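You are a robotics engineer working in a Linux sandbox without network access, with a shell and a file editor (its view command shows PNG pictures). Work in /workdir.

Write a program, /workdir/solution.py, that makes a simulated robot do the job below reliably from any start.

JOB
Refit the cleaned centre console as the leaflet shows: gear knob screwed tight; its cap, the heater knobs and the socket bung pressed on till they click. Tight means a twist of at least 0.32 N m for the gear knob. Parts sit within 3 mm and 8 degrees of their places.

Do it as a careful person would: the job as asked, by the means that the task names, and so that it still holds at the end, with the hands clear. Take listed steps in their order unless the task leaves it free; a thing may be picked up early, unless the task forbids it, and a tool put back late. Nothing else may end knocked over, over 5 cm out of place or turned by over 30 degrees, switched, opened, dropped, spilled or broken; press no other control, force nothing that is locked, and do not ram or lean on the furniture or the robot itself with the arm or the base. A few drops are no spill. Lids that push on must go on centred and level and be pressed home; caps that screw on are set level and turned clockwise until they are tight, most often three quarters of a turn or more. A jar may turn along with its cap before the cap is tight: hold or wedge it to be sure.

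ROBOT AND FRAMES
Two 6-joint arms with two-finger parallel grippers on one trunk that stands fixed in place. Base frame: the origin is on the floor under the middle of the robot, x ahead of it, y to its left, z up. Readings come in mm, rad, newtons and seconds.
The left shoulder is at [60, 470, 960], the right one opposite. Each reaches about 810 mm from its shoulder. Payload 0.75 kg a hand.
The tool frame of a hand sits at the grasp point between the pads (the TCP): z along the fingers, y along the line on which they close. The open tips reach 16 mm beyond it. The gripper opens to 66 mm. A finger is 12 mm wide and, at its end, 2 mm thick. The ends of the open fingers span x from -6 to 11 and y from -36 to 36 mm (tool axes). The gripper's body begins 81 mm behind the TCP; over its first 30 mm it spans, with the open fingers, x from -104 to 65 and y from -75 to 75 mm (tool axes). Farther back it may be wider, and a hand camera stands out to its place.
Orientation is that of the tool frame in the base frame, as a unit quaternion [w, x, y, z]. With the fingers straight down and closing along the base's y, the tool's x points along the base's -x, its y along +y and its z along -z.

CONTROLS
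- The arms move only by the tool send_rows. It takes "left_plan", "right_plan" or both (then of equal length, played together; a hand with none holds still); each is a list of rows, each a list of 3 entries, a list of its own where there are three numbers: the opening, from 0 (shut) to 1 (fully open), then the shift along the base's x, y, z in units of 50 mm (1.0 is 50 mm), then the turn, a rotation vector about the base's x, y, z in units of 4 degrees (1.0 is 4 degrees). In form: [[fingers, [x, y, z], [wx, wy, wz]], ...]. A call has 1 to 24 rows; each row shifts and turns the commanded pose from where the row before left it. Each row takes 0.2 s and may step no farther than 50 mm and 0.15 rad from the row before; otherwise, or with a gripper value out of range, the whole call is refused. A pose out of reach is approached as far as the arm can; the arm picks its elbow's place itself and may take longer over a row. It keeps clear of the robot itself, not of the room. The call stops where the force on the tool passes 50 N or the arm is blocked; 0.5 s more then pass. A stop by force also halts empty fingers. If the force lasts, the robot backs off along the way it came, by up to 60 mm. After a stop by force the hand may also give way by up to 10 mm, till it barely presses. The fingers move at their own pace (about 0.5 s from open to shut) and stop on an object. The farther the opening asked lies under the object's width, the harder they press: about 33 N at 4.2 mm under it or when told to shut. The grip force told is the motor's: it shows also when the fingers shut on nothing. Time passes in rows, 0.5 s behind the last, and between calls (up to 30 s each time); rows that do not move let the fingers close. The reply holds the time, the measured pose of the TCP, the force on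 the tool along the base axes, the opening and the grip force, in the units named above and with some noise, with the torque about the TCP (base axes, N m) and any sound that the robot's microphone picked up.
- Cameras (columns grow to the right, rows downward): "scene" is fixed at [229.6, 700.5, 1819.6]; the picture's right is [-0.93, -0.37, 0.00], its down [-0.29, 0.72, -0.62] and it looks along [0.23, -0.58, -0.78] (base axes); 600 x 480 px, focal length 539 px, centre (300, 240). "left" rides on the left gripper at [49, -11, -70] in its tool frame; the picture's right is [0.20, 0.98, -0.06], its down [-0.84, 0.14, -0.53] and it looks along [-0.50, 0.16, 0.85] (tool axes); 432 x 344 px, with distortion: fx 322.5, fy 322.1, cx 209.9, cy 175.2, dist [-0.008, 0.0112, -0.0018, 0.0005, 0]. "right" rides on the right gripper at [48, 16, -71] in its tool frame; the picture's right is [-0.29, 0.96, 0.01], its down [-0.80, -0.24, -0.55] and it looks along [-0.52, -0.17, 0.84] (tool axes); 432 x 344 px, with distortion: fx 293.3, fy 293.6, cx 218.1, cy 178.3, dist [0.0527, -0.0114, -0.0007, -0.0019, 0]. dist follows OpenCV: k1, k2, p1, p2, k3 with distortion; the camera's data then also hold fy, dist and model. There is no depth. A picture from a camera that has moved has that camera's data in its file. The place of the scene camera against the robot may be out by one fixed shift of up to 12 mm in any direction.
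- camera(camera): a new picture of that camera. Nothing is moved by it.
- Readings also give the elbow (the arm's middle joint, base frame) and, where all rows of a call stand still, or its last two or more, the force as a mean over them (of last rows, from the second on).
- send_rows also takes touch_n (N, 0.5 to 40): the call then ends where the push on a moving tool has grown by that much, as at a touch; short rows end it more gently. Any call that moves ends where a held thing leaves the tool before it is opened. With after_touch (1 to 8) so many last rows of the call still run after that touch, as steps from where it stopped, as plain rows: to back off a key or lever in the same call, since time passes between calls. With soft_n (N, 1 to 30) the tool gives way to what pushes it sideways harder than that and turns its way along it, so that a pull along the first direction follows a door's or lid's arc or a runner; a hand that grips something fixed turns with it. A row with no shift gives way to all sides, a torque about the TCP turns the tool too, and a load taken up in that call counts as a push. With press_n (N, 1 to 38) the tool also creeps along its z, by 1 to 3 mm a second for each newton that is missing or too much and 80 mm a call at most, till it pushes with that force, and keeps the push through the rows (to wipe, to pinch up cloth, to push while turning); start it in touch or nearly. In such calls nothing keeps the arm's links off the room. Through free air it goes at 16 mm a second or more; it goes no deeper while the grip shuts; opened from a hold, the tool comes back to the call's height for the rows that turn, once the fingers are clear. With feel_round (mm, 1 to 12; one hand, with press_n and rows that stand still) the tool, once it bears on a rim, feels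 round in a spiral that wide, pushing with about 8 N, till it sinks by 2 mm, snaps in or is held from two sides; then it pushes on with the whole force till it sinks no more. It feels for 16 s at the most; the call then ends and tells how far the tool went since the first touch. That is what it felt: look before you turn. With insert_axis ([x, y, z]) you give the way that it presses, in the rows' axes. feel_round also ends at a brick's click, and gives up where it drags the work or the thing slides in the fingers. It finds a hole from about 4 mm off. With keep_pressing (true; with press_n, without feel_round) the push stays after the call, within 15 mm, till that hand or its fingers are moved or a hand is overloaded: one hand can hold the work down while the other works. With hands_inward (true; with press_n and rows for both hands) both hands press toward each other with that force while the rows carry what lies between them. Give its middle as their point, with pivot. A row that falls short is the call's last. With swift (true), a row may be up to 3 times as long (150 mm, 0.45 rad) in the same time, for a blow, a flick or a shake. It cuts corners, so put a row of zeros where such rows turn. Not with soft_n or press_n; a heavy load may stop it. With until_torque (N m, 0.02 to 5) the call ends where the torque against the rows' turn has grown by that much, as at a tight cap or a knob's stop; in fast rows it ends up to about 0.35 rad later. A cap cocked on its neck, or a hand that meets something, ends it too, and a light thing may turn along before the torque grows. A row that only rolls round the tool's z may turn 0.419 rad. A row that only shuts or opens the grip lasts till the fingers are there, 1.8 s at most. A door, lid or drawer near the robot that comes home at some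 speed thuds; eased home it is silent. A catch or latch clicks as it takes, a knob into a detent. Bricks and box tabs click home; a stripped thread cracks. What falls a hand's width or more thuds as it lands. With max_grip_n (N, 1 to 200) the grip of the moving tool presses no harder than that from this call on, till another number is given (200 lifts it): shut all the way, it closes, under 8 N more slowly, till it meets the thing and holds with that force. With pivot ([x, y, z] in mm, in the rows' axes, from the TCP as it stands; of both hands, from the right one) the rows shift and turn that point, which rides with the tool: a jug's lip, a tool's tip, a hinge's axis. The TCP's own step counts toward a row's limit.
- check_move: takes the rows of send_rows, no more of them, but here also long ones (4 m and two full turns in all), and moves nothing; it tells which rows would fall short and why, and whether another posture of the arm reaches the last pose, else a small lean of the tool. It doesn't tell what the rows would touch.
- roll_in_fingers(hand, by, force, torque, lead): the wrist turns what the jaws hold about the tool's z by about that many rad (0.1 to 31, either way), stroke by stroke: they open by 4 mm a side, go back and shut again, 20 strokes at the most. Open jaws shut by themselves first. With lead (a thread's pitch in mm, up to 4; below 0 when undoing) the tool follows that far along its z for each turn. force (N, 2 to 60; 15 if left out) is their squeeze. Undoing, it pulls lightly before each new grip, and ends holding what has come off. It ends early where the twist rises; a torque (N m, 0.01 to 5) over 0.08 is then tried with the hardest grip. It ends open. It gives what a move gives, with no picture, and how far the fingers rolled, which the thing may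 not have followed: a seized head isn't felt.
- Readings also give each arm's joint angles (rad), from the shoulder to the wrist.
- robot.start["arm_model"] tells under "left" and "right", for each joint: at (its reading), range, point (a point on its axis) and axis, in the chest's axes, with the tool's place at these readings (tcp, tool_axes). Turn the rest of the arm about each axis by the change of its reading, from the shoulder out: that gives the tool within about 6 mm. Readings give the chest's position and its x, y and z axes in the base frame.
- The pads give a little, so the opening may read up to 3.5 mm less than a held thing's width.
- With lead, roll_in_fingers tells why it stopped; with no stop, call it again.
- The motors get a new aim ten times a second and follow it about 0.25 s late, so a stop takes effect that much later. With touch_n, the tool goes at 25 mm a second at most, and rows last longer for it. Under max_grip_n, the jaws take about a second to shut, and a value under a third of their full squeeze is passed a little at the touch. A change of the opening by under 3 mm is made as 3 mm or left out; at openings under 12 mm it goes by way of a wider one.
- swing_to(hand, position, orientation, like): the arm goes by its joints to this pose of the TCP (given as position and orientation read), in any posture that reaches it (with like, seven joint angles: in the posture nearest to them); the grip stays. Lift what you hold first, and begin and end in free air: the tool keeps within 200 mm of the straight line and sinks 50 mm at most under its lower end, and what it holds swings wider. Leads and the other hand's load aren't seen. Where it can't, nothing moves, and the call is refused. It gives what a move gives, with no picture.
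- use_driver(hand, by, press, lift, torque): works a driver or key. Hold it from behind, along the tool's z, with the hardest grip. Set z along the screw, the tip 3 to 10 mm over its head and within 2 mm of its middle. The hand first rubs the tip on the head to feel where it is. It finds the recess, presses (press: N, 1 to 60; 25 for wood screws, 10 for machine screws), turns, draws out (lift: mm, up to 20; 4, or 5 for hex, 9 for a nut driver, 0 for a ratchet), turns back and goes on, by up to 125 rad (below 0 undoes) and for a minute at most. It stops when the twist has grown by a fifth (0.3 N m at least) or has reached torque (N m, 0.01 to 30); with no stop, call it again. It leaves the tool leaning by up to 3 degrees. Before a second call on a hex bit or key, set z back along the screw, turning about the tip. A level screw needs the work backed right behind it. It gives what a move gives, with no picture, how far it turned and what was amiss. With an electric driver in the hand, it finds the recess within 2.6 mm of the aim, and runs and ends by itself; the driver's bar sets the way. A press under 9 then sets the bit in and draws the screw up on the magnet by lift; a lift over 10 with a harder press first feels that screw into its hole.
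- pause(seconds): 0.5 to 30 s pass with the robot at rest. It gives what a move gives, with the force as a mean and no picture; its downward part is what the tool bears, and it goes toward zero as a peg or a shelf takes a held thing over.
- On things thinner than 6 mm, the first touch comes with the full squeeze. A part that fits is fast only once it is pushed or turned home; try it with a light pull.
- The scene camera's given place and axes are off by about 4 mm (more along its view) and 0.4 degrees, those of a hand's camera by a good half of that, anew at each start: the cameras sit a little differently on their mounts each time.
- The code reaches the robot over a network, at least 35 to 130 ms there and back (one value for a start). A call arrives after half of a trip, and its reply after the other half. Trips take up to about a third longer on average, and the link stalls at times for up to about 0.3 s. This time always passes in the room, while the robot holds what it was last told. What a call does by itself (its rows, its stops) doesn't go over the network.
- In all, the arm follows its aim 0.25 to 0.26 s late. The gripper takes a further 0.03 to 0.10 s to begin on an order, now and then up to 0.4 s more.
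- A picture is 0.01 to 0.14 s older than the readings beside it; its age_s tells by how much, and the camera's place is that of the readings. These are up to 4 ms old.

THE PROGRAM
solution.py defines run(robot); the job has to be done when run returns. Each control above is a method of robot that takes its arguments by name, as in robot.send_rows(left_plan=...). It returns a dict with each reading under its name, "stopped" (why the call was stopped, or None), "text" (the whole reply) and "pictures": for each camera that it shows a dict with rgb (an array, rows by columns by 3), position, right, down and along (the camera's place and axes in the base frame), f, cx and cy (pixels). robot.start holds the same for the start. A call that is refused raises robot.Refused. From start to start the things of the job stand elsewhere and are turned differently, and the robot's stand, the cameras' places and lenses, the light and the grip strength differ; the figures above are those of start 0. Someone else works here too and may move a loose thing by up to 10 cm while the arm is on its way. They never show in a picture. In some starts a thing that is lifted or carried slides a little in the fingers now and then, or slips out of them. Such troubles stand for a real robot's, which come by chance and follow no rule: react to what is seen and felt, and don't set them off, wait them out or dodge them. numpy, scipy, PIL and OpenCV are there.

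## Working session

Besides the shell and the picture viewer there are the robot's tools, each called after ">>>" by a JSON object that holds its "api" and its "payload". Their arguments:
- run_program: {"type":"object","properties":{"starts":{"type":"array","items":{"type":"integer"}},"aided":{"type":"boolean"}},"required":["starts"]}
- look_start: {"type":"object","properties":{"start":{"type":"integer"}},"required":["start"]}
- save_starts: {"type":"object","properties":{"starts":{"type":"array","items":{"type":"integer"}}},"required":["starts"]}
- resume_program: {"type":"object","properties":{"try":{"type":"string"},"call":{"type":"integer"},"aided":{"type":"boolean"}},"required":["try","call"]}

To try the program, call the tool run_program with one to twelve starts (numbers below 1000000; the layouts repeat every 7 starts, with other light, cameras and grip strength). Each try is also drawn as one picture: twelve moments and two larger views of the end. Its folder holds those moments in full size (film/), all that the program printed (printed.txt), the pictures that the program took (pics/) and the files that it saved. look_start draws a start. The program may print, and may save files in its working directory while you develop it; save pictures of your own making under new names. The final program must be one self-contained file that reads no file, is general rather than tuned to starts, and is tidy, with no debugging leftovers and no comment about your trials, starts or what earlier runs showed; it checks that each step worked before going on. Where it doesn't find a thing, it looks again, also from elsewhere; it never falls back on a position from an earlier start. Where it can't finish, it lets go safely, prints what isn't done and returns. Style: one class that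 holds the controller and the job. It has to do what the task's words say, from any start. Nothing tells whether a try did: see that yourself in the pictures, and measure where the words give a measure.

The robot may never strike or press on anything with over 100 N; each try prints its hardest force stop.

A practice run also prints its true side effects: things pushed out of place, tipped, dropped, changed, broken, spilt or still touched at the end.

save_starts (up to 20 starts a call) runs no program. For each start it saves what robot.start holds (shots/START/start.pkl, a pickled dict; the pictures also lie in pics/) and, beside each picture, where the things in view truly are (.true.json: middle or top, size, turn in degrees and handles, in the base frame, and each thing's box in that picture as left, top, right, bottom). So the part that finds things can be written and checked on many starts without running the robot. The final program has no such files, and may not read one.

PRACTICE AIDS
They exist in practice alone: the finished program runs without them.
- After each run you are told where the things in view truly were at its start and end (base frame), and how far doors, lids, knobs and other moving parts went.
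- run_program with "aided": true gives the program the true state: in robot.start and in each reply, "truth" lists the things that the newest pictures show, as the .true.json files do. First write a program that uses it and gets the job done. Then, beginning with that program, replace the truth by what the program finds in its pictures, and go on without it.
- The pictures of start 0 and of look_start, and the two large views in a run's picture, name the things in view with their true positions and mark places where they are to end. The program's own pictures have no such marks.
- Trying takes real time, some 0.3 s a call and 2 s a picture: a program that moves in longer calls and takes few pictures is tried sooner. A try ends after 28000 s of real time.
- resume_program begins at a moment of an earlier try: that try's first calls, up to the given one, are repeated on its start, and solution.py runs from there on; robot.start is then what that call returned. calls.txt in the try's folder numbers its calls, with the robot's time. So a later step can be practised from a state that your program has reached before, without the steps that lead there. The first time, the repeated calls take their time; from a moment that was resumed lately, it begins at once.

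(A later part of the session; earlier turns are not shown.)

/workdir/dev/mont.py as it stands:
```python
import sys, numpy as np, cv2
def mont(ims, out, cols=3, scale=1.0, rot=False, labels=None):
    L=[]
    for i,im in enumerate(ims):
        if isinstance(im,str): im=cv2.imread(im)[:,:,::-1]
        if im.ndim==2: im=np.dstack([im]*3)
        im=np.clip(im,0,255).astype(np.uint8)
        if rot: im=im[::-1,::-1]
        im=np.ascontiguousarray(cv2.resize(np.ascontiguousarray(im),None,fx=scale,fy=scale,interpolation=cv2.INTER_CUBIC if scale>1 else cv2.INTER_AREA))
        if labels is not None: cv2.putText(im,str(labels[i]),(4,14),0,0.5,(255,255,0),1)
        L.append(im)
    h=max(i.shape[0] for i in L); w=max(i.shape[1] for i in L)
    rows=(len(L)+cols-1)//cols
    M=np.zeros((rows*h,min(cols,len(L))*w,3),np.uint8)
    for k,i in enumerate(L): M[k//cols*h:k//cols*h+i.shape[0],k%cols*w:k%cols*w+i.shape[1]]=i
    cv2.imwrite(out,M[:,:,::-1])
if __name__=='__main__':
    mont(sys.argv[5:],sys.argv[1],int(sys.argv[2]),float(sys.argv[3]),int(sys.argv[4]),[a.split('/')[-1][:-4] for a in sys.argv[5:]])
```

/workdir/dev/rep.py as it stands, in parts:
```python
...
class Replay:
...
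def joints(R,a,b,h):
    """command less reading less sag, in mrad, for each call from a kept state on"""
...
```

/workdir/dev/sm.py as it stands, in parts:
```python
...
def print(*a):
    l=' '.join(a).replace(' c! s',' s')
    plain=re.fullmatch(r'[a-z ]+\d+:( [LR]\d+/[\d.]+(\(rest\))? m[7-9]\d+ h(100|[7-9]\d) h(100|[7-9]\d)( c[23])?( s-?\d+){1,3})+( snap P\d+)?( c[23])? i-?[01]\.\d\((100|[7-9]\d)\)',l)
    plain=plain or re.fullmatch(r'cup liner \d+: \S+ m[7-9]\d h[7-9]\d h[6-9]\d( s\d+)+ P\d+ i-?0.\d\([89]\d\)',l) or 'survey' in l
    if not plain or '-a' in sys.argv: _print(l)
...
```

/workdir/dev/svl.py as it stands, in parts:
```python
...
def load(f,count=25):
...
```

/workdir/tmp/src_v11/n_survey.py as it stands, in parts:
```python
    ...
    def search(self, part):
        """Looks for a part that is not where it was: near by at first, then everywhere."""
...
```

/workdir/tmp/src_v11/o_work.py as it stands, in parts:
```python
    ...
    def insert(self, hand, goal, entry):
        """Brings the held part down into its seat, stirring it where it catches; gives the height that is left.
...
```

```bash
cd /workdir && python - <<'E'
import sys; sys.path.insert(0,'dev')
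from rep import *
R=Replay('049_start150')
for n in range(654,670):
    print(n, R.log[n][2]['text'].split('clock')[0][:300].replace('\n',' | '))
print([ (j['range']) for j in R.log[0][2]['arm_model']['left']['joints']] if 'joints' in R.log[0][2]['arm_model']['left'] else R.log[0][2]['arm_model']['left'])
joints(R,636,690,'left')
E
cat tmp/oor.py; python tmp/oor.py 049
```

```text
654 
655 
656 
657 
658 
659 
660 
661 
662 
663 
664 
665 
666 
667 taken
668 
669 taken
{'at': [0.95016, 0.52063, 0.00017, 0.91281, 0.00175, 1.73311, 0.94667], 'range': [[-3.05433, 3.05433], [-1.81514, 1.22173], [0.0, 0.0], [0.03491, 3.10669], [-3.05433, 3.05433], [-1.8326, 2.19911], [-3.05433, 3.05433]], 'point': [[60.0, 470.0, -48.0], [60.0, 470.0, 0.0], [60.0, 470.0, 0.0], [176.8, 306.6, 230.6], [292.0, 145.4, 258.0], [349.6, 64.8, 271.7], [348.0, 66.8, 167.0]], 'axis': [[0.0, 0.0, -1.0], [0.8136, 0.5815, 0.0], [0.0, 0.0, 0.0], [0.8136, 0.5815, 0.0], [-0.576, 0.8059, -0.1369], [0.8137, 0.5813, -0.0017], [0.0159, -0.0193, 0.9997]], 'slides': [False, False, False, False, False, False, False], 'tcp': [346.5, 68.7, 72.0], 'tool_axes': [[-0.9999, 0.0029, 0.0152], [0.0032, 0.9998, 0.0193], [-0.0151, 0.0193, -0.9997]]}
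637 1 dq [ 0  9  0 10  0 -8] err [ -6  17 -19  -5  11   2] [586.5 -20.7 814.4] [-16  15   2] 31.0
638 1 dq [ -2  14 -16  -3   8  -3] err [ -4   8   0 -15  -6  15] [585.5 -22.3 810.5] [-9  8  2] 31.0
639 1 dq [ 0  2 -3  0 -8 -1] err [ -4   9   3 -17  -2  19] [586.4 -23.7 811.3] [1 0 2] 31.0
640 1 dq [  1   5  -1 -17   8  10] err [-5  6  5  0 -8  8] [583.9 -23.8 807.1] [-16  16   3] 31.0
641 1 dq [ -1   5 -11   4   9   0] err [ -4   1  17   4 -19   1] [584.1 -24.  807. ] [-16  16   3] 31.0
642 1 dq [ 1 -2  4  5 -7 -2] err [ -4   3  13   8 -14  -4] [585.3 -23.6 807.8] [-8  9  2] 31.0
643 1 dq [ 0  4  1 10 -6 -5] err [ -4   4  13   0 -14  -2] [586.2 -22.9 805.3] [-15  16   4] 31.0
644 1 dq [-1  4 -6  2 -1 -3] err [ -3   5  20  -4 -18   2] [586.6 -23.5 804.8] [0 0 4] 31.0
645 1 dq [ -1   0  16   4 -20  -4] err [ -3  11   5 -10   0   7] [586.4 -23.1 800.5] [ 5 -3  2] 31.0
646 1 dq [ 0  4  5  1 -9 -1] err [ -3  13   0 -10   3   8] [586.1 -22.9 796.9] [-5  5  4] 31.0
647 1 dq [ 0  1  1 -1 -7  2] err [-3 18  0 -9  3  6] [586.6 -23.4 796.8] [-6  7  4] 31.0
648 1 dq [ 0  2 -4  0  3  1] err [-3 22  4 -8 -5  5] [586.8 -23.5 797. ] [-18  16  10] 31.0
649 2 dq [ 0  1 -1  0  1  0] err [-3 22  5 -8 -6  5] [586.8 -23.6 797. ] [-18  17  10] 31.0
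650 2 dq [  3   9 -17 -17   4  14] err [ -6  22  28   9  -3 -10] [588.1 -24.6 796.9] [-7  8  9] 31.0
651 2 dq [ 0  3 -6  4  4 -4] err [-5 29 39  5 -1 -6] [588.3 -24.6 796.7] [ 2 -2 13] 31.0
652 2 dq [ 0 -4  9 -1 -9 -1] err [-6 43 36  5 14 -6] [588.3 -24.5 796.6] [ 9 -6 16] 31.0
653 2 dq [ -1  -6  14   4 -11  -3] err [-5 58 28  2 32 -2] [588.  -24.4 796.6] [10 -8 17] 31.0
654 2 dq [ -2 -10  25   7 -21  -8] err [-3 78  9 -6 59  6] [587.3 -24.1 796.2] [ 8 -7 18] 31.0
655 2 dq [0 0 0 0 0 0] err [-3 88 15 -7 66  5] [587.3 -24.1 796.2] [ 9 -7 17] 31.0
656 2 dq [ 1 -4  9 -4 -9  1] err [ -4 102  11  -3  81   5] [587.1 -24.1 796.2] [ 23 -22  19] 31.0
657 2 dq [-1 -5 11  4 -8 -5] err [ -3 117   6  -6  96  10] [586.8 -23.7 796.3] [ 29 -26  20] 31.0
658 2 dq [ 0 -1  4  2 -4 -1] err [ -3 127   8  -9 107  11] [586.9 -23.7 796.3] [ 28 -26  20] 31.0
659 2 dq [ 0 -2  3  0  0 -2] err [ -3 139  11  -9 113  13] [586.5 -23.4 796.2] [ 24 -23  22] 31.0
660 2 dq [  0 -20  36  -2  -9   6] err [ -3 116  -6  -5  91   5] [583.5 -21.2 796.7] [ 21 -20  16] 31.0
661 2 dq [ -1 -13  26   7 -11  -7] err [ -1  87 -14  -9  71  11] [581.8 -19.8 796.9] [ 16 -16   9] 31.0
662 2 dq [ 0 -2  5  1 -6  0] err [ -1  75 -13 -10  66  11] [581.7 -19.8 796.8] [ 14 -14   8] 31.0
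663 2 dq [ 0 -2  5  1 -6 -1] err [ -1  65 -13 -11  63  11] [581.7 -19.7 796.8] [ 17 -14   6] 31.0
664 3 dq [ 0  0 11  4  4 -4] err [ -1  65 -24 -15  58  15] [579.4 -17.4 792.1] [10 -8  7] 44.6
665 5 dq [ -12 -166  304    1  -71   -2] err [  4  19   5 -10  25  18] [543.    6.2 793. ] [ 15 -14  -5] 45.3
666 7 dq [  3 -56 112   2 -71  -2] err [ 10  19  -6 -14  33  23] [535.4  16.6 794.8] [ 12 -13  -6] 66.0
668 9 dq [-214   93 -356   23  346  -45] err [ -7  49 -25  -7  32   4] [444.9 -93.  833. ] [-9 17  2] 66.0
670 9 dq [ 212 -115  389  -34 -310   56] err [  5  59 -21   0  23   6] [524.5  23.5 791.9] [-8  7  9] 66.0
671 2 dq [  1  19 -25  14 -28 -10] err [  6  61 -22  -5  22   4] [532.2  18.3 792.1] [-12  12  10] 66.0
672 10 dq [-219   29 -488   15  647  -52] err [-3 34 -6 -5 21  4] [428.9 -77.6 896.7] [-9 16 -2] 66.0
674 9 dq [ 198  -63  489  -35 -626   66] err [27 30 -1  8 26  3] [522.3   6.2 811.3] [  6 -11   0] 66.0
675 3 dq [ -2   8  -6  11 -20 -19] err [ 39  82 -19   9  28   9] [524.8   3.2 811. ] [-15  10  17] 66.0
676 7 dq [ 112  148 -506 -165  658  465] err [  5  55 -36  18  33  -4] [553.8  37.3 845.1] [-18  14  -1] 66.0
678 7 dq [-101 -161  503  170 -629 -467] err [-3 13  1 -8 20  9] [528.5   9.9 816.7] [ 12 -12  -5] 66.0
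679 1 dq [ -1  13   7 -12 -33  13] err [-7 48 -9 -2 28  5] [528.1   7.4 809.6] [ 1 -2  3] 66.0
680 10 dq [-261  144 -535   33  538  -45] err [ -6  56 -43  -7  42   2] [ 409.  -117.   865.5] [-10  20   0] 66.0
682 9 dq [ 259 -162  528  -34 -508   47] err [ 7 14 -1 -8 22 10] [527.    6.5 820.6] [ 11 -13  -4] 66.0
683 2 dq [  0  16  10  -2 -33  -3] err [  7  49 -12  -2  31   5] [527.3   6.4 810.6] [ 1 -3  4] 66.0
684 9 dq [-142  104 -460  126  789 -451] err [  2  54 -32 -24  29   9] [453.8 -15.2 847.7] [-11  15   0] 66.0
686 9 dq [ 141 -125  452 -125 -759  446] err [ 6 45 -5 -8 27 15] [527.5   5.5 824. ] [ 0 -2  4] 66.0
687 2 dq [  1  20  10   0 -30   2] err [  6  48 -11 -10  30  17] [527.3   6.5 810.9] [0 0 4] 66.0
688 24 dq [ 1019 -1054   737    14   923   312] err [ 14  19  32  12 -12   8] [ 363.7  545.5 1015.9] [8 1 2] 66.0
689 6 dq [ 119 -123   90   -1  102   42] err [ 13  21  33  15 -14   3] [ 305.8  563.5 1023.5] [7 1 2] 66.0
import sys,glob,pickle,re,collections
for f in sorted(glob.glob('/workdir/runs/%s_*/log.pkl'%sys.argv[1])):
    L=pickle.load(open(f,'rb')); c=collections.defaultdict(list)
    for n,(k,kw,r) in enumerate(L):
        m=re.search(r'\(row \d+: ([^;]*); short by ([\d.]+)',r['text'])
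        if m: c[m[1][:32]].append((n,float(m[2])))
    print(f.split('/')[-2],{k:(len(v),max(v,key=lambda x:x[1])) for k,v in c.items()})
049_start149 {}
049_start150 {'joint 2 at its end (1 is at the ': (2, (655, 11.0))}
049_start151 {}
049_start152 {}
049_start153 {}
049_start154 {}
049_start155 {}
049_start156 {}
049_start157 {}
049_start158 {}
049_start159 {}
049_start160 {}
```

```bash
cd /workdir && python - <<'E'
import sys; sys.path.insert(0,'dev')
from rep import *
R=Replay('049_start150')
for n in range(653,661):
    t=R.log[n][2]['text']; print(n, [l[:300] for l in t.split('\n') if 'row' in l or 'short' in l])
print(R.log[655][2]['text'])
E
ls runs | sed 's/_.*//' | uniq -c | tail -20; for b in 035 036 038 043 044 047; do python tmp/oor.py $b | grep -v '{}'; done; df -h . | tail -1
```

```text
653 []
654 []
655 ['left hand out of reach, approached as far as the arm can: row 1 (row 1: joint 2 at its end (1 is at the shoulder); short by 11.0 mm and 0.017 rad)']
656 []
657 []
658 ['left hand out of reach, approached as far as the arm can: row 1 (row 1: joint 2 at its end (1 is at the shoulder); short by 11.0 mm and 0.017 rad)']
659 []
660 []
clock: 900.0
left_position: [580.9, -36.5, 801.6]
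left_orientation: [0.35, 0.406, 0.838, -0.102]
left_force: [8.7, -6.8, 17.2]
left_ft_torque: [-0.31, -0.01, 0.03]
left_finger_gap: 31.0
left_grip_force: 32.2
left_joint angles: [0.78, 1.178, 0.0, 0.634, -0.056, 0.588, -0.089]
left_elbow: [272.7, 259.0, 1020.0]
left hand out of reach, approached as far as the arm can: row 1 (row 1: joint 2 at its end (1 is at the shoulder); short by 11.0 mm and 0.017 rad)
right_position: [307.8, -560.6, 1031.4]
right_orientation: [-0.013, 0.018, 1.0, -0.002]
right_force: [6.8, -1.7, 2.4]
right_ft_torque: [-0.04, -0.07, -0.09]
right_finger_gap: 65.7
right_grip_force: 0.0
right_joint angles: [-0.342, -0.293, 0.0, 1.976, -0.012, 1.484, -0.307]
right_elbow: [32.0, -460.0, 1263.9]
left joints allow a turn about the tool's z of: [2.967, -3.142]
chest position: [-0.0, -0.1, 960.1]
chest axes: [[1.0, 0.0, 0.0002], [0.0, 1.0, 0.0001], [-0.0002, -0.0001, 1.0]]
     12 029
     12 031
      7 032
      6 033
     12 034
     12 035
     12 036
      1 037
     12 038
      1 039
      1 040
      1 041
      1 042
     12 043
     12 044
      1 045
      1 046
     12 047
     12 048
     12 049
035_start73 {'joint 2 at its end (1 is at the ': (2, (662, 11.0))}
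036_start86 {"the arm can't take that pose fro": (1, (1108, 0.0))}
038_start94 {'joint 2 at its end (1 is at the ': (1, (629, 11.0))}
043_start100 {"the arm can't take that pose fro": (1, (1215, 0.0))}
044_start115 {'joint 2 at its end (1 is at the ': (2, (657, 11.0))}
044_start120 {"the arm would meet the robot's b": (98, (310, 18.0))}
/dev/vda        252G   50G   32G  62% /
```

```bash
cd /workdir && cat src/m_plan.py; cat src/l_look.py
```

```text
    # ------------------------------------------------------------ choosing grips

    def grip(self, kind, heading, lean, short=0, level=None):
        """A way to hold a part: where the fingers bear on it and the tool's pose, in its frame, and their gaps."""
        width = kind.widths[round(heading / (90 * DEG) + 1) % len(kind.widths)] * self.scale
        held, loose, firm = (width - 16, width - 30, width + 4) if kind.hollow else (width - 1, width + 13, 0)
        rise = kind.bite if kind.hollow else 5 * np.sin(lean) + kind.bite * np.cos(lean)
        contact = turn_z(heading) @ shift(-short, 0, level or kind.tips * self.scale + rise)
        return Record(contact=contact, pose=contact @ leaning_tool((0, 0, 0), 0, lean) @ shift(-3, 0, kind.bite - 16),
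                      held=held, loose=loose, firm=firm, heading=heading, lean=lean)

    def strain(self, hand, poses, balls, blocks, slack=0.0):
        """How awkward some poses of the tool are; infinite if one is out of reach or in something's way."""
        angles = []
        for pose in poses:
            angles.append(self.angles_for(hand, pose))
            if np.any(angles[-1] < LOWEST_ANGLES - slack) or np.any(angles[-1] > HIGHEST_ANGLES):
                return np.inf
        room = min(self.room(pose, balls, blocks) for pose in poses)
        if room < 0:
            return np.inf
        _, shoulder, elbow, twist, pitch, roll = min(angles, key=lambda a: a[2])
        return (6 * np.exp(-room / 3) + 30 * np.exp((shoulder - HIGHEST_ANGLES[1]) / 0.015)
                + 2 * np.exp((LOWEST_ANGLES[2] - elbow) / 0.12) + 3 * np.exp(-pitch / 0.25)
                + 0.2 * twist ** 2 + 0.1 * roll ** 2)

    def balked(self, hand, pose):
        """A toll on a grip that is much like those which a hand has failed to reach."""
        return 2 * sum(apart(balk, pose, 40) < 25 for balk in self.arms[hand].balks)

    def feasible(self, hand, pose):
        """Whether a hand that holds a part can go to a pose."""
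        balls, blocks = gripper_balls(self.gap(hand)), self.obstacles() + [self.bench()]
        return self.strain(hand, [shift(z=3) @ pose], balls, blocks, slack=0.14) < np.inf

    def plan(self, part, start, end, entry=0.0, limit=np.inf):
        """The easiest way, within a limit, for one hand to bring a part from pose to pose; a round part may turn."""
        kind, blocks = part.kind, self.obstacles(part) + [self.bench()]
        headings = np.array(kind.flats or range(0, 360, 15)) * DEG
        spanned = [self.grip(kind, heading, 0).loose < FULL_GAP for heading in headings]
        barred = np.where((kind.round | np.eye(len(headings), dtype=bool)) & spanned, 0, np.inf)
        best, height = Record(cost=limit, hand=None), entry and entry + kind.mouth * self.scale
        for (lean, short), hand in itertools.product(STRETCHES, self.arms):
            toll = 4 * lean ** 2 + 0.2 * short ** 2 + (entry > 0) * (12 * lean ** 4 * (kind.fit == "click") + 3 * short)
            distance = max(norm((pose[:3, 3] - SHOULDERS[hand])[:2]) for pose in (start, end))
            if toll > best.cost or distance > UPPER_ARM + FOREARM + 220 * np.sin(lean) + 20:
                continue
            radial = 0 if kind.flats else bearing(hand, start[:3, 3]) - yaw_of(start)
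            grips = [self.grip(kind, radial + heading, lean, short) for heading in headings]
            taking, leaving = np.zeros((2, len(grips)))
            for n, grip in enumerate(grips):
                balls, first, last = gripper_balls(grip.loose), start @ grip.pose, end @ grip.pose
                way_in = [shift(z=4) @ first, first @ shift(z=-15), first @ shift(z=-30)]
                way_out = [shift(z=4) @ last, shift(z=height + 12) @ last, last @ shift(z=-30)]
                taking[n] = self.strain(hand, way_in, balls, blocks) + self.balked(hand, first)
                leaving[n] = self.strain(hand, way_out, balls, blocks)
            costs = toll + taking[:, None] + leaving + barred
            take, leave = np.unravel_index(costs.argmin(), costs.shape)
            if costs.min() < best.cost:
                best = Record(cost=costs.min(), hand=hand, grip=grips[take], entry=entry, height=height,
                              end=end @ turn_z(grips[leave].heading - grips[take].heading))
        return best

    def resting_spots(self, part, hands=SHOULDERS):
        """Free spots of the bench, well apart, that are nearest to these hands."""
        spots = grid((490, 0, self.table), (210, 300), 10)
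        spots = spots[block_distances(self.obstacles(part), spots + UP) > norm(part.kind.half) * self.scale + 20]
        spots = spots[depth_inside(self.ground, spots) > norm(part.kind.half) * self.scale + 10]
        chosen = []
        for spot in sorted(spots, key=lambda spot: max(norm(spot - SHOULDERS[hand]) for hand in hands)):
            if all(norm(spot - other) > 35 for other in chosen):
                chosen.append(spot)
        return chosen[:6]

    def landings(self, part, hand):
        """Poses in which a hand may leave a toppled part, with their tolls: upright, or near by, top outward."""
        near, spins = self.resting_spots(part, [hand])[::5], np.arange(0, 360, 30 if part.kind.round else 90) * DEG
        for spot, turn in itertools.product(near + self.resting_spots(part)[:1], range(0, 360, 30)):
            yield shift(*spot) @ turn_z(turn * DEG), 0
        for spot, turn, spin in itertools.product(near, (-110, -60, 60, 110), spins):
            lying = self.lying(part.kind, 90 * DEG, spin)
            yield shift(*spot) @ turn_z(bearing(hand, spot) + turn * DEG) @ lying, 12 + abs(turn) / 10

    def righting(self, part):
        """A move that stands a toppled part on its foot, or else lays it so that the next one can."""
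        kind, blocks = part.kind, self.obstacles(part) + [self.bench()]
        level = max(min(kind.tips + kind.bite, kind.height - 7) * self.scale, 7)
        best = Record(cost=np.inf, hand=None)
        for hand in () if kind.hollow else self.arms:
            landings = list(self.landings(part, hand))
            for heading, lean in itertools.product(kind.flats or range(0, 360, 15), range(-180, 180, 6)):
                grip = self.grip(kind, heading * DEG, lean * DEG, level=level)
                balls, way = gripper_balls(grip.loose), np.array([grip.pose, grip.pose @ shift(z=-30)])
                first = part.pose @ way
                taking = self.strain(hand, first, balls, blocks) + self.balked(hand, first[0])
                taking += 10 * first[0, 2, 1] ** 2
                for end, toll in landings if grip.loose < FULL_GAP else ():
                    cost = taking + toll + (taking + toll < best.cost and self.strain(hand, end @ way, balls, blocks))
                    if cost < best.cost:
                        best = Record(cost=cost, hand=hand, grip=grip, entry=0, height=0, end=end)
        return best

    def route(self, part):
        """A part's next move: to its seat, or to a spot where it can be taken anew, mostly by the other hand."""
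        if toppled(part.pose):
            return self.righting(part)
        seat = self.on_console(*part.seat[:2], THREAD_START if part.kind.fit == "screw" else part.seat[2])
        entry = part.kind.entry * self.scale
        best = self.plan(part, part.pose, seat, entry)
        limit = best.cost - 2.5
        turns = [0] if part.kind.round else range(-60, 61, 20)
        for spot, turn in itertools.product(self.resting_spots(part) if limit > 1 else [], turns):
            rest = shift(*spot) @ turn_z(yaw_of(seat) + turn * DEG)
            second = self.plan(part, rest, seat, entry, limit)
            first = self.plan(part, part.pose, rest, 0, limit - second.cost) if second.hand else second
            if first.hand:
                best, limit = first, first.cost + second.cost
        return best
    # ------------------------------------------------------------ looking

    def look(self, hand):
        """A picture from a hand's camera, placed in the room, with the fingers masked."""
        view = make_view(self.robot.camera(camera=hand)["pictures"][hand])
        view.hand, view.gap = hand, self.gap(hand)
        view.angles = arm_angles(hand, view.stated @ inverse(self.arms[hand].mount))
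        view.pose = self.tool(hand, view.angles) @ self.mount(hand)
        if self.arms[hand].part:
            self.arms[hand].part.pose = self.tool(hand) @ self.arms[hand].hold
        elif sum(s.hand == hand and s.angles is None for s in self.sightings) < 6:
            self.sight_fingers(view)
        for hull in finger_hulls(view.gap):
            blot(view, view.free, carry(inverse(self.mount(hand)), hull), 4)
        return view

    def hidden(self, view, parts):
        """The view's mask less these parts."""
        free = view.free.copy()
        for part in parts:
            if not part.lost:
                blot(view, free, carry(inverse(view.pose), self.skin(part)), 4)
        return free

    def learn(self, view, sighting):
        """Takes a sighting into the estimate; while there are few, all are gone through anew."""
        self.sightings.append(sighting)
        if sum(s.hand == view.hand for s in self.sightings) > 12:
            self.estimate, self.doubt = updated(self.estimate, self.doubt, sighting, self.estimate)
        else:
            for _ in range(2):
                about, self.estimate, self.doubt = self.estimate, self.first_estimate, np.diag(FIRST_DOUBT ** 2)
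                for earlier in self.sightings:
                    self.estimate, self.doubt = updated(self.estimate, self.doubt, earlier, about)
        view.pose = self.tool(view.hand, view.angles) @ self.mount(view.hand)
        for part in self.parts:
            if part.fitted:
                part.pose = self.on_console(*part.seat)

    def sight_fingers(self, view):
        """Measures where the camera sits from the outline of the fingers."""
        outline, expected = rigid(finger_outline(view.gap)), inverse(self.mount(view.hand))
        poses = [shift(*depth * unit(expected[:3, 3])) @ expected for depth in range(-12, 13, 4)]
        fits = [best_fit(view, outline, [pose], spread(3, 3, 3, 0.3, 0.3, 0.3), 36) for pose in poses]
        fit = max(fits, key=lambda fit: fit.support)
        if fit.support > 0.6:
            noise = np.linalg.inv(fit.info + np.linalg.inv(spread(9, 9, 9, 1, 1, 1)))
            noise += spread(0.15, 0.15, 0.3, 0.1, 0.1, 0.1)
            self.learn(view, Record(hand=view.hand, angles=None, mount=self.arms[view.hand].mount, pose=fit.pose,
                                    noise=noise, slide=0))

    def console_edges(self, view):
        """The edges of the console and of the parts fitted so far that should show in a view."""
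        expected = inverse(view.pose) @ self.on_console()
        eye = inverse(expected)[:3, 3]
        edges = scaled(console_outline, self.scale)(eye)
        pixels = project(view, carry(expected, edges[:, :3]))
        rows = [edges[usable(view, pixels, self.hidden(view, self.parts)) | ~usable(view, pixels)]]
        for part in self.parts:
            if part.fitted:
                foot = np.array(part.seat) * self.scale
                shown = part_outline(part.kind, self.scale, True)(eye - foot)
                rows.append(shown * ([1] * 7 + [0.3]) + np.pad(foot, (0, 5)))
        return np.vstack(rows)

    def sight_console(self, view):
        """Measures the console in a hand's picture, which calibrates that arm; tells whether it was seen."""
        expected = inverse(view.pose) @ self.on_console()
        sighting = Record(hand=view.hand, angles=view.angles, mount=self.arms[view.hand].mount, pose=expected,
                          scale=self.scale, slide=self.slide + 0.05)
        from_tool = adjoint(inverse(self.mount(view.hand) @ expected))
        flex = from_tool @ spread(0.3, 0.3, 0.3, 0.12, 0.12, 0.12) @ from_tool.T
        jacobian = linearised(sighting, self.estimate)[1]
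        doubt = jacobian @ (self.doubt + SLIDING * self.slide ** 2) @ jacobian.T + flex
        outline = rigid(self.console_edges(view))
        free = self.hidden(view, [part for part in self.parts if not part.fitted])
        loose = 9 * doubt + spread(3, 3, 3, 1, 1, 1)
        slides = [expected @ shift(x, y) for x, y in itertools.product((0, -3, 3), repeat=2)]
        fits = [fit_edges(view, outline, pose, loose, expected=expected, free=free) for pose in slides]
        fit = max(fits, key=lambda fit: fit.count)
        pushed = spread(9, 9, 0, 0, 0, 3)
        for share in (1.5, 0.6, 0.2):
            if fit.support < 0.7:
                poses = [expected] + scatter(expected if share > 1 else fit.pose, share * (doubt + pushed), 100)
                fit = max(fit, best_fit(view, outline, poses, loose + pushed, 70, 8, free), key=lambda fit: fit.count)
        if fit.support < 0.55 or fit.count * fit.support < 30:
            return False
        sighting.pose, sighting.noise = fit.pose, np.linalg.inv(fit.info + np.linalg.inv(100 * loose)) + flex
        miss = as_step(inverse(expected) @ fit.pose)
        if miss @ np.linalg.solve(doubt + sighting.noise, miss) > 25:
            sighting.slide += 5.0
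        self.slide = 0.0
        self.learn(view, sighting)
        top = project(view, carry(fit.pose, RIM_EDGES[:, :3] * [0.98, 0.93, 0] * self.scale))
        self.arms[view.hand].greys += sample(view.soft, top[usable(view, top, free)][::4]).tolist()
        return True

    def glance(self, hand, point, distance, turn):
        """A look from elsewhere, after which the hand comes back."""
        start = self.tool(hand)
        view = self.look_at(hand, point, distance, turn=turn)
        self.travel(hand, self.raised(hand, start, start[2, 3] + 13))
        self.glide(hand, start)
        return view

    def watch_console(self, view):
        """Measures the console in a picture or, failing that, from farther off."""
        if self.sight_console(view):
            return
        for x, distance, turn in ((0, 220, 0), (0, 280, 0), (100, 280, 25), (-100, 280, -25)):
            if self.sight_console(self.glance(view.hand, self.on_console(x)[:3, 3], distance, turn)):
                view.pose = self.tool(view.hand, view.angles) @ self.mount(view.hand)
                return
            self.slide += 10
        raise RuntimeError("the console could no longer be seen")

    def grey(self, hand):
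        """The console's colour as a hand's camera shows it."""
        return np.median(self.arms[hand].greys, axis=0)

    def colour(self, view, kind, pose):
        """The colour of a part's top (pose: in the camera's frame), with the console's grey as one."""
        pixels = project(view, carry(pose, kind.face * self.scale))
        shown = usable(view, pixels)
        return np.median(sample(view.rgb, pixels[shown | ~shown.any()]), axis=0) / self.grey(view.hand)

    def looks_like(self, part, colour):
        """Whether a colour suits a part."""
        if part.kind is not SWITCH:
            return {DARK: colour.mean() < 0.95, LIGHT: colour.mean() > 0.8}.get(part.kind.shade, True)
        if part.colour is None:
            return colour.max() > 0.7
        known = np.array([other.colour for other in self.parts if other.kind is SWITCH and other.colour is not None])
        nearest = abs(tint(colour) - tint(known)).min()
        return colour.max() > 0.7 and abs(tint(colour) - tint(part.colour)) < nearest + 0.2

    def overlap(self, thing, other):
        first, second = (carry(one.pose, one.kind.height * self.scale / 2 * UP) for one in (thing, other))
        return norm((first - second)[:2]) < 0.8 * self.scale * (thing.kind.half.min() + other.kind.half.min())

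    def may_be(self, part, thing):
        """Whether a thing that was seen suits a part and is not another one whose place is known."""
        others = [other for other in self.parts
                  if other is not part and not other.lost and (other.kind is part.kind or not other.fitted)]
        return (thing.kind is part.kind and (toppled(thing.pose) or self.looks_like(part, thing.colour))
                and not any(self.overlap(thing, other) for other in others))

    def measure(self, view, part, doubt, radius):
        """Fits a part near where it is thought to be; tells whether it is there."""
        kind, things = part.kind, []
        for turn in kind.lookalikes + [self.lying(kind, ON_HEAD)] * part.upset:
            poses = [inverse(view.pose) @ part.pose @ turn]
            fit = best_fit(view, part_outline(kind, self.scale), poses, doubt_of(kind, doubt), radius, 3)
            pose = view.pose @ fit.pose
            score = fit.support - ODD * toppled(pose)
            thing = Record(kind=kind, pose=pose, colour=self.colour(view, kind, fit.pose), score=score)
            if fit.support > 0.5 and fit.seen > 0.35 and self.may_be(part, thing):
                things.append(thing)
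        best = max(things, key=lambda thing: thing.score, default=part).pose
        part.pose = nearer_twin(best, part.pose + 0.3 * self.on_console())
        return bool(things)

    def holds(self, hand):
        return abs(self.gap(hand) - self.arms[hand].grip.held) < 8

    def check_hold(self, hand):
        """Measures how the part sits in the fingers; gives the picture, or nothing if the part is gone."""
        arm, view = self.arms[hand], self.look(hand)
        kind, expected = arm.part.kind, inverse(self.mount(hand)) @ arm.hold
        pads = inverse(arm.hold) @ inverse(arm.grip.pose) @ arm.grip.contact
        outline, turn = part_outline(kind, self.scale), adjoint(pads)
        fit = fit_edges(view, outline, expected, doubt_of(kind, turn @ spread(0.5, 0.4, 0.6, 0.5, 0.8, 0.6) @ turn.T))
        for pivot, twist, drop in SLIDES:
            pivoted = expected @ pads @ turn_y(pivot * DEG) @ turn_z(twist * DEG) @ inverse(pads)
            pose = shift(*-drop * view.pose[2, :3]) @ pivoted
            slid = best_fit(view, outline, [pose], doubt_of(kind, turn @ spread(3, 0.6, 5, 1, 8, 2) @ turn.T), 30)
            fit = slid if slid.support > fit.support + 0.1 and slid.count > fit.count else fit
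            if fit.support > 0.65:
                break
        if fit.support < 0.35 or not self.holds(hand):
            return None
        arm.hold = self.mount(hand) @ fit.pose
        arm.part.pose = self.tool(hand) @ arm.hold
        return view
```

```bash
cd /workdir && cat > tmp/shp.py <<'E'
import sys,glob,pickle,re
from multiprocessing import Pool
def f(d):
    L=pickle.load(open(d+'/log.pkl','rb')); out=[]
    part=None; hand=None; snap=0
    for l in open(d+'/trace.txt'):
        w=l.split()
        if w[0]=='PART': part=' '.join(w[1:-3])
        if w[0]=='route': hand=w[2]; lean=w[4]
        if 'snap' in l: snap=1
        if w[0]=='press':
            r=L[int(w[1])][2]; q=r[hand+'_joint angles']
            if q[1]>1.05: out.append((round(q[1],3),round(q[3],2),d[-12:],part,hand,lean,snap,r[hand+'_force']))
            snap=0
    return out
ds=[d for b in sys.argv[1:] for d in sorted(glob.glob('/workdir/runs/%s_*'%b))]
with Pool(4) as p: R=sum(p.map(f,ds),[])
for r in sorted(R): print(*r)
E
nproc; free -g | head -2; python tmp/shp.py 035 036 038 043 044 047 049
```

```text
2
               total        used        free      shared  buff/cache   available
Mem:               3           0           0           0           3           3
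1.051 0.8 038_start104 cup liner right 20 0 [1.2, -0.9, 18.4]
1.054 0.73 047_start135 heater knob left 24 1 [-9.5, 5.5, 18.1]
1.054 0.75 047_start136 heater knob left 20 1 [2.5, -2.2, 17.3]
1.056 0.78 /035_start62 cup liner right 20 0 [0.8, -0.5, 38.7]
1.056 0.78 /035_start69 cup liner right 20 0 [-5.9, -3.3, 4.0]
1.058 0.75 044_start122 heater knob left 20 1 [2.9, -3.5, 13.4]
1.059 0.72 /036_start86 heater knob left 24 1 [2.5, -2.3, 25.3]
1.066 0.78 /035_start83 cup liner right 20 0 [4.4, 1.4, 38.9]
1.066 0.81 038_start101 socket bung left 32 1 [13.9, -14.1, 19.8]
1.068 0.8 044_start122 socket bung left 32 1 [9.6, -9.1, 27.1]
1.068 0.81 049_start150 socket bung left 32 1 [16.7, -15.3, 25.2]
1.07 0.7 /035_start72 heater knob left 24 1 [-15.9, 11.0, 27.2]
1.07 0.7 044_start121 heater knob left 24 1 [9.0, -5.9, 26.6]
1.07 0.7 047_start128 heater knob left 24 1 [-7.0, 4.9, 16.7]
1.07 0.73 /038_start94 heater knob left 20 1 [-12.2, 15.7, 28.3]
1.072 0.8 /036_start80 socket bung left 32 1 [12.5, -11.9, 25.2]
1.072 0.8 047_start136 socket bung left 32 1 [-6.6, 7.5, 11.4]
1.075 0.74 /035_start76 cup liner right 20 0 [11.3, 6.9, 38.3]
1.075 0.79 /036_start87 socket bung left 32 1 [12.7, -12.4, 30.9]
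1.077 0.71 043_start108 heater knob left 20 1 [-6.8, 9.6, 15.5]
1.077 0.76 /036_start80 heater knob right 32 1 [0.6, -0.1, 27.3]
1.077 0.77 044_start122 heater knob right 32 1 [2.3, 2.3, 13.2]
1.079 0.68 043_start107 heater knob left 24 1 [-8.4, 3.7, 23.4]
1.079 0.78 043_start108 socket bung left 32 1 [-5.5, 7.0, 23.2]
1.079 0.79 /038_start94 socket bung left 32 1 [8.2, -6.5, 24.1]
1.08 0.67 044_start114 heater knob left 24 1 [7.6, -5.5, 25.3]
1.08 0.7 044_start115 heater knob left 20 1 [-7.9, 11.3, 25.6]
1.08 0.71 /036_start80 heater knob left 20 1 [-12.5, 16.0, 26.9]
1.08 0.73 043_start100 green switch right 32 0 [-7.0, -5.6, 18.0]
1.08 0.78 044_start115 socket bung left 32 1 [12.7, -13.0, 25.0]
1.08 0.79 /035_start73 socket bung left 32 1 [-1.6, 2.4, 13.1]
1.082 0.78 049_start157 socket bung left 32 1 [-0.9, 2.2, 12.4]
1.084 0.67 /038_start93 heater knob left 24 1 [-10.9, 6.0, 25.9]
1.084 0.78 047_start129 socket bung left 32 1 [-0.8, 1.9, 14.0]
1.086 0.66 049_start149 heater knob left 24 1 [5.8, -3.8, 12.1]
1.086 0.7 038_start101 heater knob left 20 1 [-1.7, 2.9, 30.4]
1.086 0.74 /036_start87 heater knob right 32 1 [-9.9, -7.8, 20.2]
1.087 0.69 /036_start87 heater knob left 20 1 [-9.5, 13.3, 15.7]
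1.096 0.68 /035_start73 heater knob left 20 1 [3.7, -3.9, 29.3]
1.1 0.71 047_start136 green switch right 28 0 [-3.2, -4.4, 3.9]
1.107 0.71 047_start136 heater knob right 32 1 [-7.4, -6.2, 16.9]
1.108 0.65 047_start129 heater knob left 20 1 [3.9, -5.2, 23.7]
1.11 0.69 047_start129 heater knob right 32 1 [-9.4, -7.0, 24.3]
1.147 0.7 047_start128 white switch left 44 0 [2.6, -1.3, 28.9]
1.154 0.71 044_start115 heater knob left 40 0 [-4.5, 4.6, 1.7]
1.161 0.68 /035_start73 heater knob left 40 1 [18.4, -17.7, 22.3]
1.164 0.67 /038_start94 heater knob left 40 1 [23.1, -22.0, 23.2]
1.164 0.67 049_start150 heater knob left 40 0 [23.7, -22.6, 22.3]
1.173 0.59 044_start115 heater knob left 40 1 [-2.7, 3.6, 13.1]
1.176 0.63 049_start157 heater knob left 40 1 [15.9, -13.6, 19.3]
1.178 0.63 043_start108 heater knob left 40 1 [12.8, -12.2, 7.5]
1.192 0.61 038_start101 heater knob left 40 1 [12.5, -10.3, 14.9]
```

```bash
cd /workdir && cat > tmp/kn1.py <<'E'
import sys,glob,pickle,re,numpy as np
np.set_printoptions(precision=1,suppress=True,linewidth=220)
def f(d):
    L=pickle.load(open(d+'/log.pkl','rb')); T=open(d+'/trace.txt').read().split('\n')
    turns=[l for l in T if l.startswith('    turn')]
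    if not turns: return
    n0=int([l for l in T if l.startswith('  screw')][0].split()[1])
    hand=[l for l in T if l.startswith('  route') and int(l.split()[1])<n0][-1].split()[2]
    P=lambda n:np.array(L[n][2][hand+'_position'])
    F=lambda n:int(round(L[n][2][hand+'_force'][2]))
    ins=[l for l in T if l.startswith('    sink') and int(l.split()[1])<=n0][-1]
    s=d[-12:]+' '+re.search(r'left (\S+ \[.*?\])',ins)[1].ljust(18)+' F%d'%F(n0)
    def true(n):
        t={t['name']:np.array(t['centre']) for t in L[n][2].get('truth',[])}
        return t['gear knob'][2] if 'gear knob' in t else np.nan
    zend=[true(n) for n in range(n0,len(L)) if L[n][0]=='camera']; zend=[z for z in zend if z==z][-1]
    for l in turns[:3]:
        n=int(l.split()[1]); s+=' | %s z%s F%d rise %.1f %.1f T%.0f'%(l.split()[2],re.search(r'(\S+) ?\] \[',l)[1],F(n),(P(n+1)-P(n))[2],(P(n+2)-P(n+1))[2],true(n+4)-zend)
    print(s,flush=True)
for b in sys.argv[1:]:
    for d in sorted(glob.glob('/workdir/runs/%s_*'%b)): f(d)
E
python tmp/kn1.py 043 044 047 049
```

```text
043_start100 -1.3 [0.  0.7]     F7 | -25 z67.7 F3 rise 0.1 1.0 T10 | -60 z67.3 F6 rise 0.1 -0.1 T10 | -60 z66.9 F7 rise 0.2 2.0 T9
043_start105 -0.0 [0.7 0.2]     F12 | -35 z68.7 F3 rise 0.0 0.6 T12 | -95 z68.1 F4 rise 0.0 1.5 T11 | -95 z68. F5 rise 0.0 0.4 T11
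043_start106 -0.7 [ 1.1 -0.7]   F9 | -25 z67.9 F5 rise -0.1 0.0 T10 | -120 z66.4 F4 rise -0.1 0.2 T9 | -120 z65.5 F5 rise 0.0 -1.5 T9
043_start107 -1.4 [0.8 0.2]     F8 | -25 z67.6 F4 rise 0.2 0.3 T10 | -74 z67.9 F4 rise 0.0 0.3 T10 | -74 z67.1 F5 rise 0.1 0.1 T9
043_start108 -0.9 [0.8 0.1]     F1 | -80 z66.5 F1 rise -0.1 -0.3 T8 | -120 z65.9 F0 rise -0.1 -0.1 T8 | -120 z65.8 F0 rise -0.1 2.5 T7
043_start109 -1.2 [0.9 0.5]     F7 | -25 z67.2 F5 rise 0.0 0.8 T10 | -75 z67.1 F4 rise -0.1 1.0 T9 | -75 z66.5 F7 rise -0.1 -0.1 T9
043_start110 -1.1 [-0. -0.]     F-1 | -25 z66.4 F0 rise 0.1 1.6 T8 | -95 z66.3 F3 rise 0.1 0.3 T7 | -95 z65.6 F5 rise 0.2 0.7 T7
043_start111 -0.9 [ 2.5 -0.3]   F9 | -35 z67.9 F6 rise -0.1 0.3 T9 | -90 z67.7 F5 rise 0.2 1.4 T8 | -85 z67.1 F6 rise 0.1 0.0 T8
043_start112 1.0 [ 0.9 -1.5]    F6 | -35 z69.3 F4 rise 0.1 -0.2 T12 | -95 z68.4 F4 rise 0.1 0.8 T11 | -95 z68. F5 rise 0.1 1.0 T11
043_start113 -0.6 [ 0.5 -0.2]   F11 | -25 z67.9 F5 rise 0.0 3.0 T10 | -120 z66.8 F4 rise 0.0 1.5 T9 | -120 z66. F4 rise 0.0 -0.1 T9
/043_start98 0.4 [0.2 0.7]      F12 | -35 z68.8 F4 rise 0.0 1.0 T12 | -95 z68.8 F4 rise -0.1 1.4 T11 | -95 z67.9 F5 rise 0.0 0.3 T11
/043_start99 -1.0 [ 1.9 -0.8]   F9 | -25 z67.8 F3 rise -0.2 0.0 T10 | -95 z67.3 F3 rise 0.0 0.1 T10 | -90 z67.1 F3 rise 0.0 -0.1 T9
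044_start114 -0.6 [2.8 0.2]     F4 | -26 z68. F2 rise 0.0 0.0 T10 | -70 z68.1 F4 rise 0.1 0.3 T10 | -70 z67.4 F4 rise 0.0 0.4 T9
044_start115 -0.9 [0.4 0.2]     F12 | -85 z67.3 F3 rise -0.1 -0.1 T8 | -120 z66.2 F4 rise 0.0 0.0 T8 | -120 z65.9 F0 rise 0.0 0.1 T7
044_start116 -1.4 [-0.5 -0.4]   F0 | -25 z67.1 F4 rise -0.1 0.2 T10 | -80 z66.9 F5 rise -0.1 0.8 T9 | -80 z66.4 F6 rise -0.2 -0.6 T9
044_start117 -2.7 [-0.2  0.1]   F6 | -24 z65.8 F1 rise 0.0 0.0 T8 | -94 z65.7 F2 rise 0.0 1.1 T7 | -100 z65.7 F3 rise 0.1 -0.2 T7
044_start118 -0.8 [0.8 0.4]     F12 | -35 z67.8 F5 rise 0.2 0.2 T9 | -90 z67.7 F7 rise 0.1 0.2 T8 | -91 z67. F7 rise 0.1 0.8 T8
044_start119 0.2 [2.1 0.2]      F11 | -25 z68.9 F2 rise 0.1 0.4 T12 | -95 z68.3 F5 rise 0.0 0.2 T12 | -95 z67.7 F5 rise 0.0 0.2 T11
044_start121 -1.2 [-0.2  0.3]   F3 | -25 z67.8 F2 rise 0.1 1.5 T10 | -80 z67.8 F3 rise 0.1 -1.4 T10 | -75 z67.2 F4 rise 0.1 -3.7 T9
044_start122 -0.7 [ 0.9 -0.8]   F12 | -85 z67.7 F4 rise 0.3 0.2 T8 | -120 z66.7 F5 rise 1.0 -0.2 T8 | -120 z65.8 F3 rise 0.1 -0.3 T7
044_start123 -1.5 [0.4 1.5]     F3 | -25 z66.8 F7 rise 0.0 0.3 T10 | -80 z66.6 F6 rise -0.1 0.9 T9 | -80 z66.3 F6 rise -0.1 0.8 T9
044_start124 -1.8 [-0.5  0.2]   F1 | -25 z66.4 F2 rise 0.0 0.2 T8 | -95 z66.6 F5 rise 0.0 -2.6 T7 | -95 z66.2 F5 rise 0.1 1.5 T7
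044_start125 -0.9 [-0.9  0.2]   F5 | -40 z67.8 F1 rise 0.1 0.9 T9 | -95 z67.4 F5 rise 0.1 4.3 T8 | -95 z66.6 F5 rise 0.1 0.6 T8
047_start120 -1.0 [ 0.5 -0.5]   F3 | -30 z67.3 F5 rise 0.0 -0.1 T10 | -120 z66.3 F2 rise 0.0 -0.2 T9 | -120 z66.3 F3 rise -0.1 0.1 T9
047_start126 0.5 [0.9 0.9]      F9 | -35 z69.1 F0 rise 0.0 0.7 T12 | -95 z68.4 F3 rise 0.0 0.7 T11 | -95 z67.3 F3 rise -0.2 0.3 T11
047_start127 -0.5 [-0.1 -0.3]   F11 | -25 z67.9 F4 rise -0.1 2.1 T10 | -120 z67.2 F2 rise -0.1 0.0 T9 | -120 z66.2 F3 rise -0.1 -0.2 T9
047_start128 -0.9 [ 0.9 -0.2]   F5 | -25 z67.7 F3 rise 0.0 0.9 T10 | -75 z67.5 F4 rise 0.1 4.4 T10 | -76 z67.3 F5 rise 0.2 3.9 T9
047_start129 -1.1 [ 0.6 -0.1]   F13 | -75 z67.3 F4 rise 0.2 0.0 T8 | -119 z66.2 F3 rise 0.0 0.1 T8 | -120 z65.7 F0 rise 0.5 -2.0 T7
047_start131 -1.8 [0.2 0.4]     F0 | -25 z66.7 F2 rise 0.0 0.9 T8 | -95 z66.9 F4 rise 0.0 0.7 T7 | -95 z66.4 F5 rise 0.1 0.6 T7
047_start132 2.1 [0.5 0.8]      F10 | -35 z67.7 F4 rise 0.1 -0.1 T9 | -91 z67.5 F6 rise 0.1 0.4 T8 | -91 z67. F6 rise 0.1 0.7 T8
047_start133 1.1 [2.1 1.4]      F7 | -35 z69.9 F5 rise 0.1 0.8 T12 | -95 z68.4 F4 rise 0.0 1.9 T12 | -90 z68.1 F5 rise 0.0 0.6 T11
047_start134 -0.5 [ 0.6 -0.1]   F9 | -30 z67.9 F5 rise -0.1 0.3 T10 | -120 z66.6 F5 rise 0.0 0.0 T9 | -120 z66.3 F5 rise 0.0 0.0 T9
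047_start135 -1.1 [-0.4  0.3]   F5 | -25 z67.6 F3 rise 0.0 0.1 T10 | -75 z67.3 F4 rise 0.1 0.8 T10 | -75 z67.2 F4 rise 0.0 -0.1 T9
047_start136 -1.0 [0.5 0.1]     F14 | -85 z67.2 F5 rise 0.0 0.0 T8 | -120 z65.7 F3 rise 0.1 0.2 T8 | -120 z65.8 F4 rise -0.1 0.3 T7
049_start149 -1.0 [ 0.4 -0.1]   F7 | -35 z68.2 F3 rise 0.1 5.4 T10 | -75 z67.8 F4 rise 0.1 -2.0 T10 | -74 z67.3 F4 rise 0.1 1.0 T9
049_start150 -1.3 [ 1. -1.]     F6 | -120 z66.6 F5 rise 0.3 0.0 T8 | -120 z66. F1 rise 0.0 0.1 T8 | -120 z65.7 F1 rise -0.1 0.1 T7
049_start151 -0.7 [0.2 0.4]     F9 | -25 z67.5 F4 rise -0.1 0.0 T10 | -80 z67.1 F5 rise -0.1 2.2 T9 | -80 z66.1 F6 rise -0.1 0.3 T9
049_start152 -2.1 [-0.5 -1. ]   F8 | -25 z66.5 F2 rise 0.1 0.1 T8 | -100 z66.2 F3 rise 0.1 0.8 T7 | -100 z65.7 F7 rise 0.1 0.3 T7
049_start153 0.1 [1.  1.7]      F10 | -30 z69.3 F2 rise 4.5 1.2 T0
049_start154 0.4 [ 0.2 -0.1]    F10 | -36 z68.9 F3 rise 0.0 0.2 T12 | -95 z68.6 F2 rise 0.0 0.7 T11 | -90 z68.1 F5 rise 0.1 0.9 T11
049_start155 -0.5 [ 1.1 -0.4]   F10 | -25 z68. F6 rise -0.1 -0.7 T10 | -120 z66.8 F3 rise -0.1 0.5 T9 | -110 z66.9 F4 rise 0.3 0.1 T9
049_start156 -1.0 [0.1 0.9]     F1 | -25 z67.6 F0 rise 0.0 -0.6 T10 | -70 z67.6 F3 rise 0.1 1.1 T10 | -75 z67.6 F4 rise 0.1 0.3 T9
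049_start157 -1.1 [ 0.8 -0.1]   F12 | -80 z67.4 F5 rise 0.2 0.1 T8 | -120 z66.5 F3 rise 0.0 0.2 T8 | -120 z66.2 F3 rise 0.0 0.7 T7
049_start158 -1.1 [0.8 0.7]     F9 | -25 z67.5 F4 rise -0.1 0.6 T10 | -80 z66.8 F6 rise -0.2 1.4 T9 | -81 z66.4 F6 rise 0.0 0.8 T9
049_start159 -2.0 [-0.  -0.1]   F0 | -29 z66.3 F4 rise 0.1 1.1 T8 | -95 z66.3 F5 rise 0.0 0.6 T7 | -95 z65.5 F5 rise 0.1 0.1 T7
049_start160 -1.3 [ 0.3 -0.1]   F8 | -30 z67.4 F4 rise 0.1 0.0 T9 | -90 z67.3 F4 rise 0.1 3.2 T8 | -90 z66.6 F5 rise 0.2 2.5 T8
```

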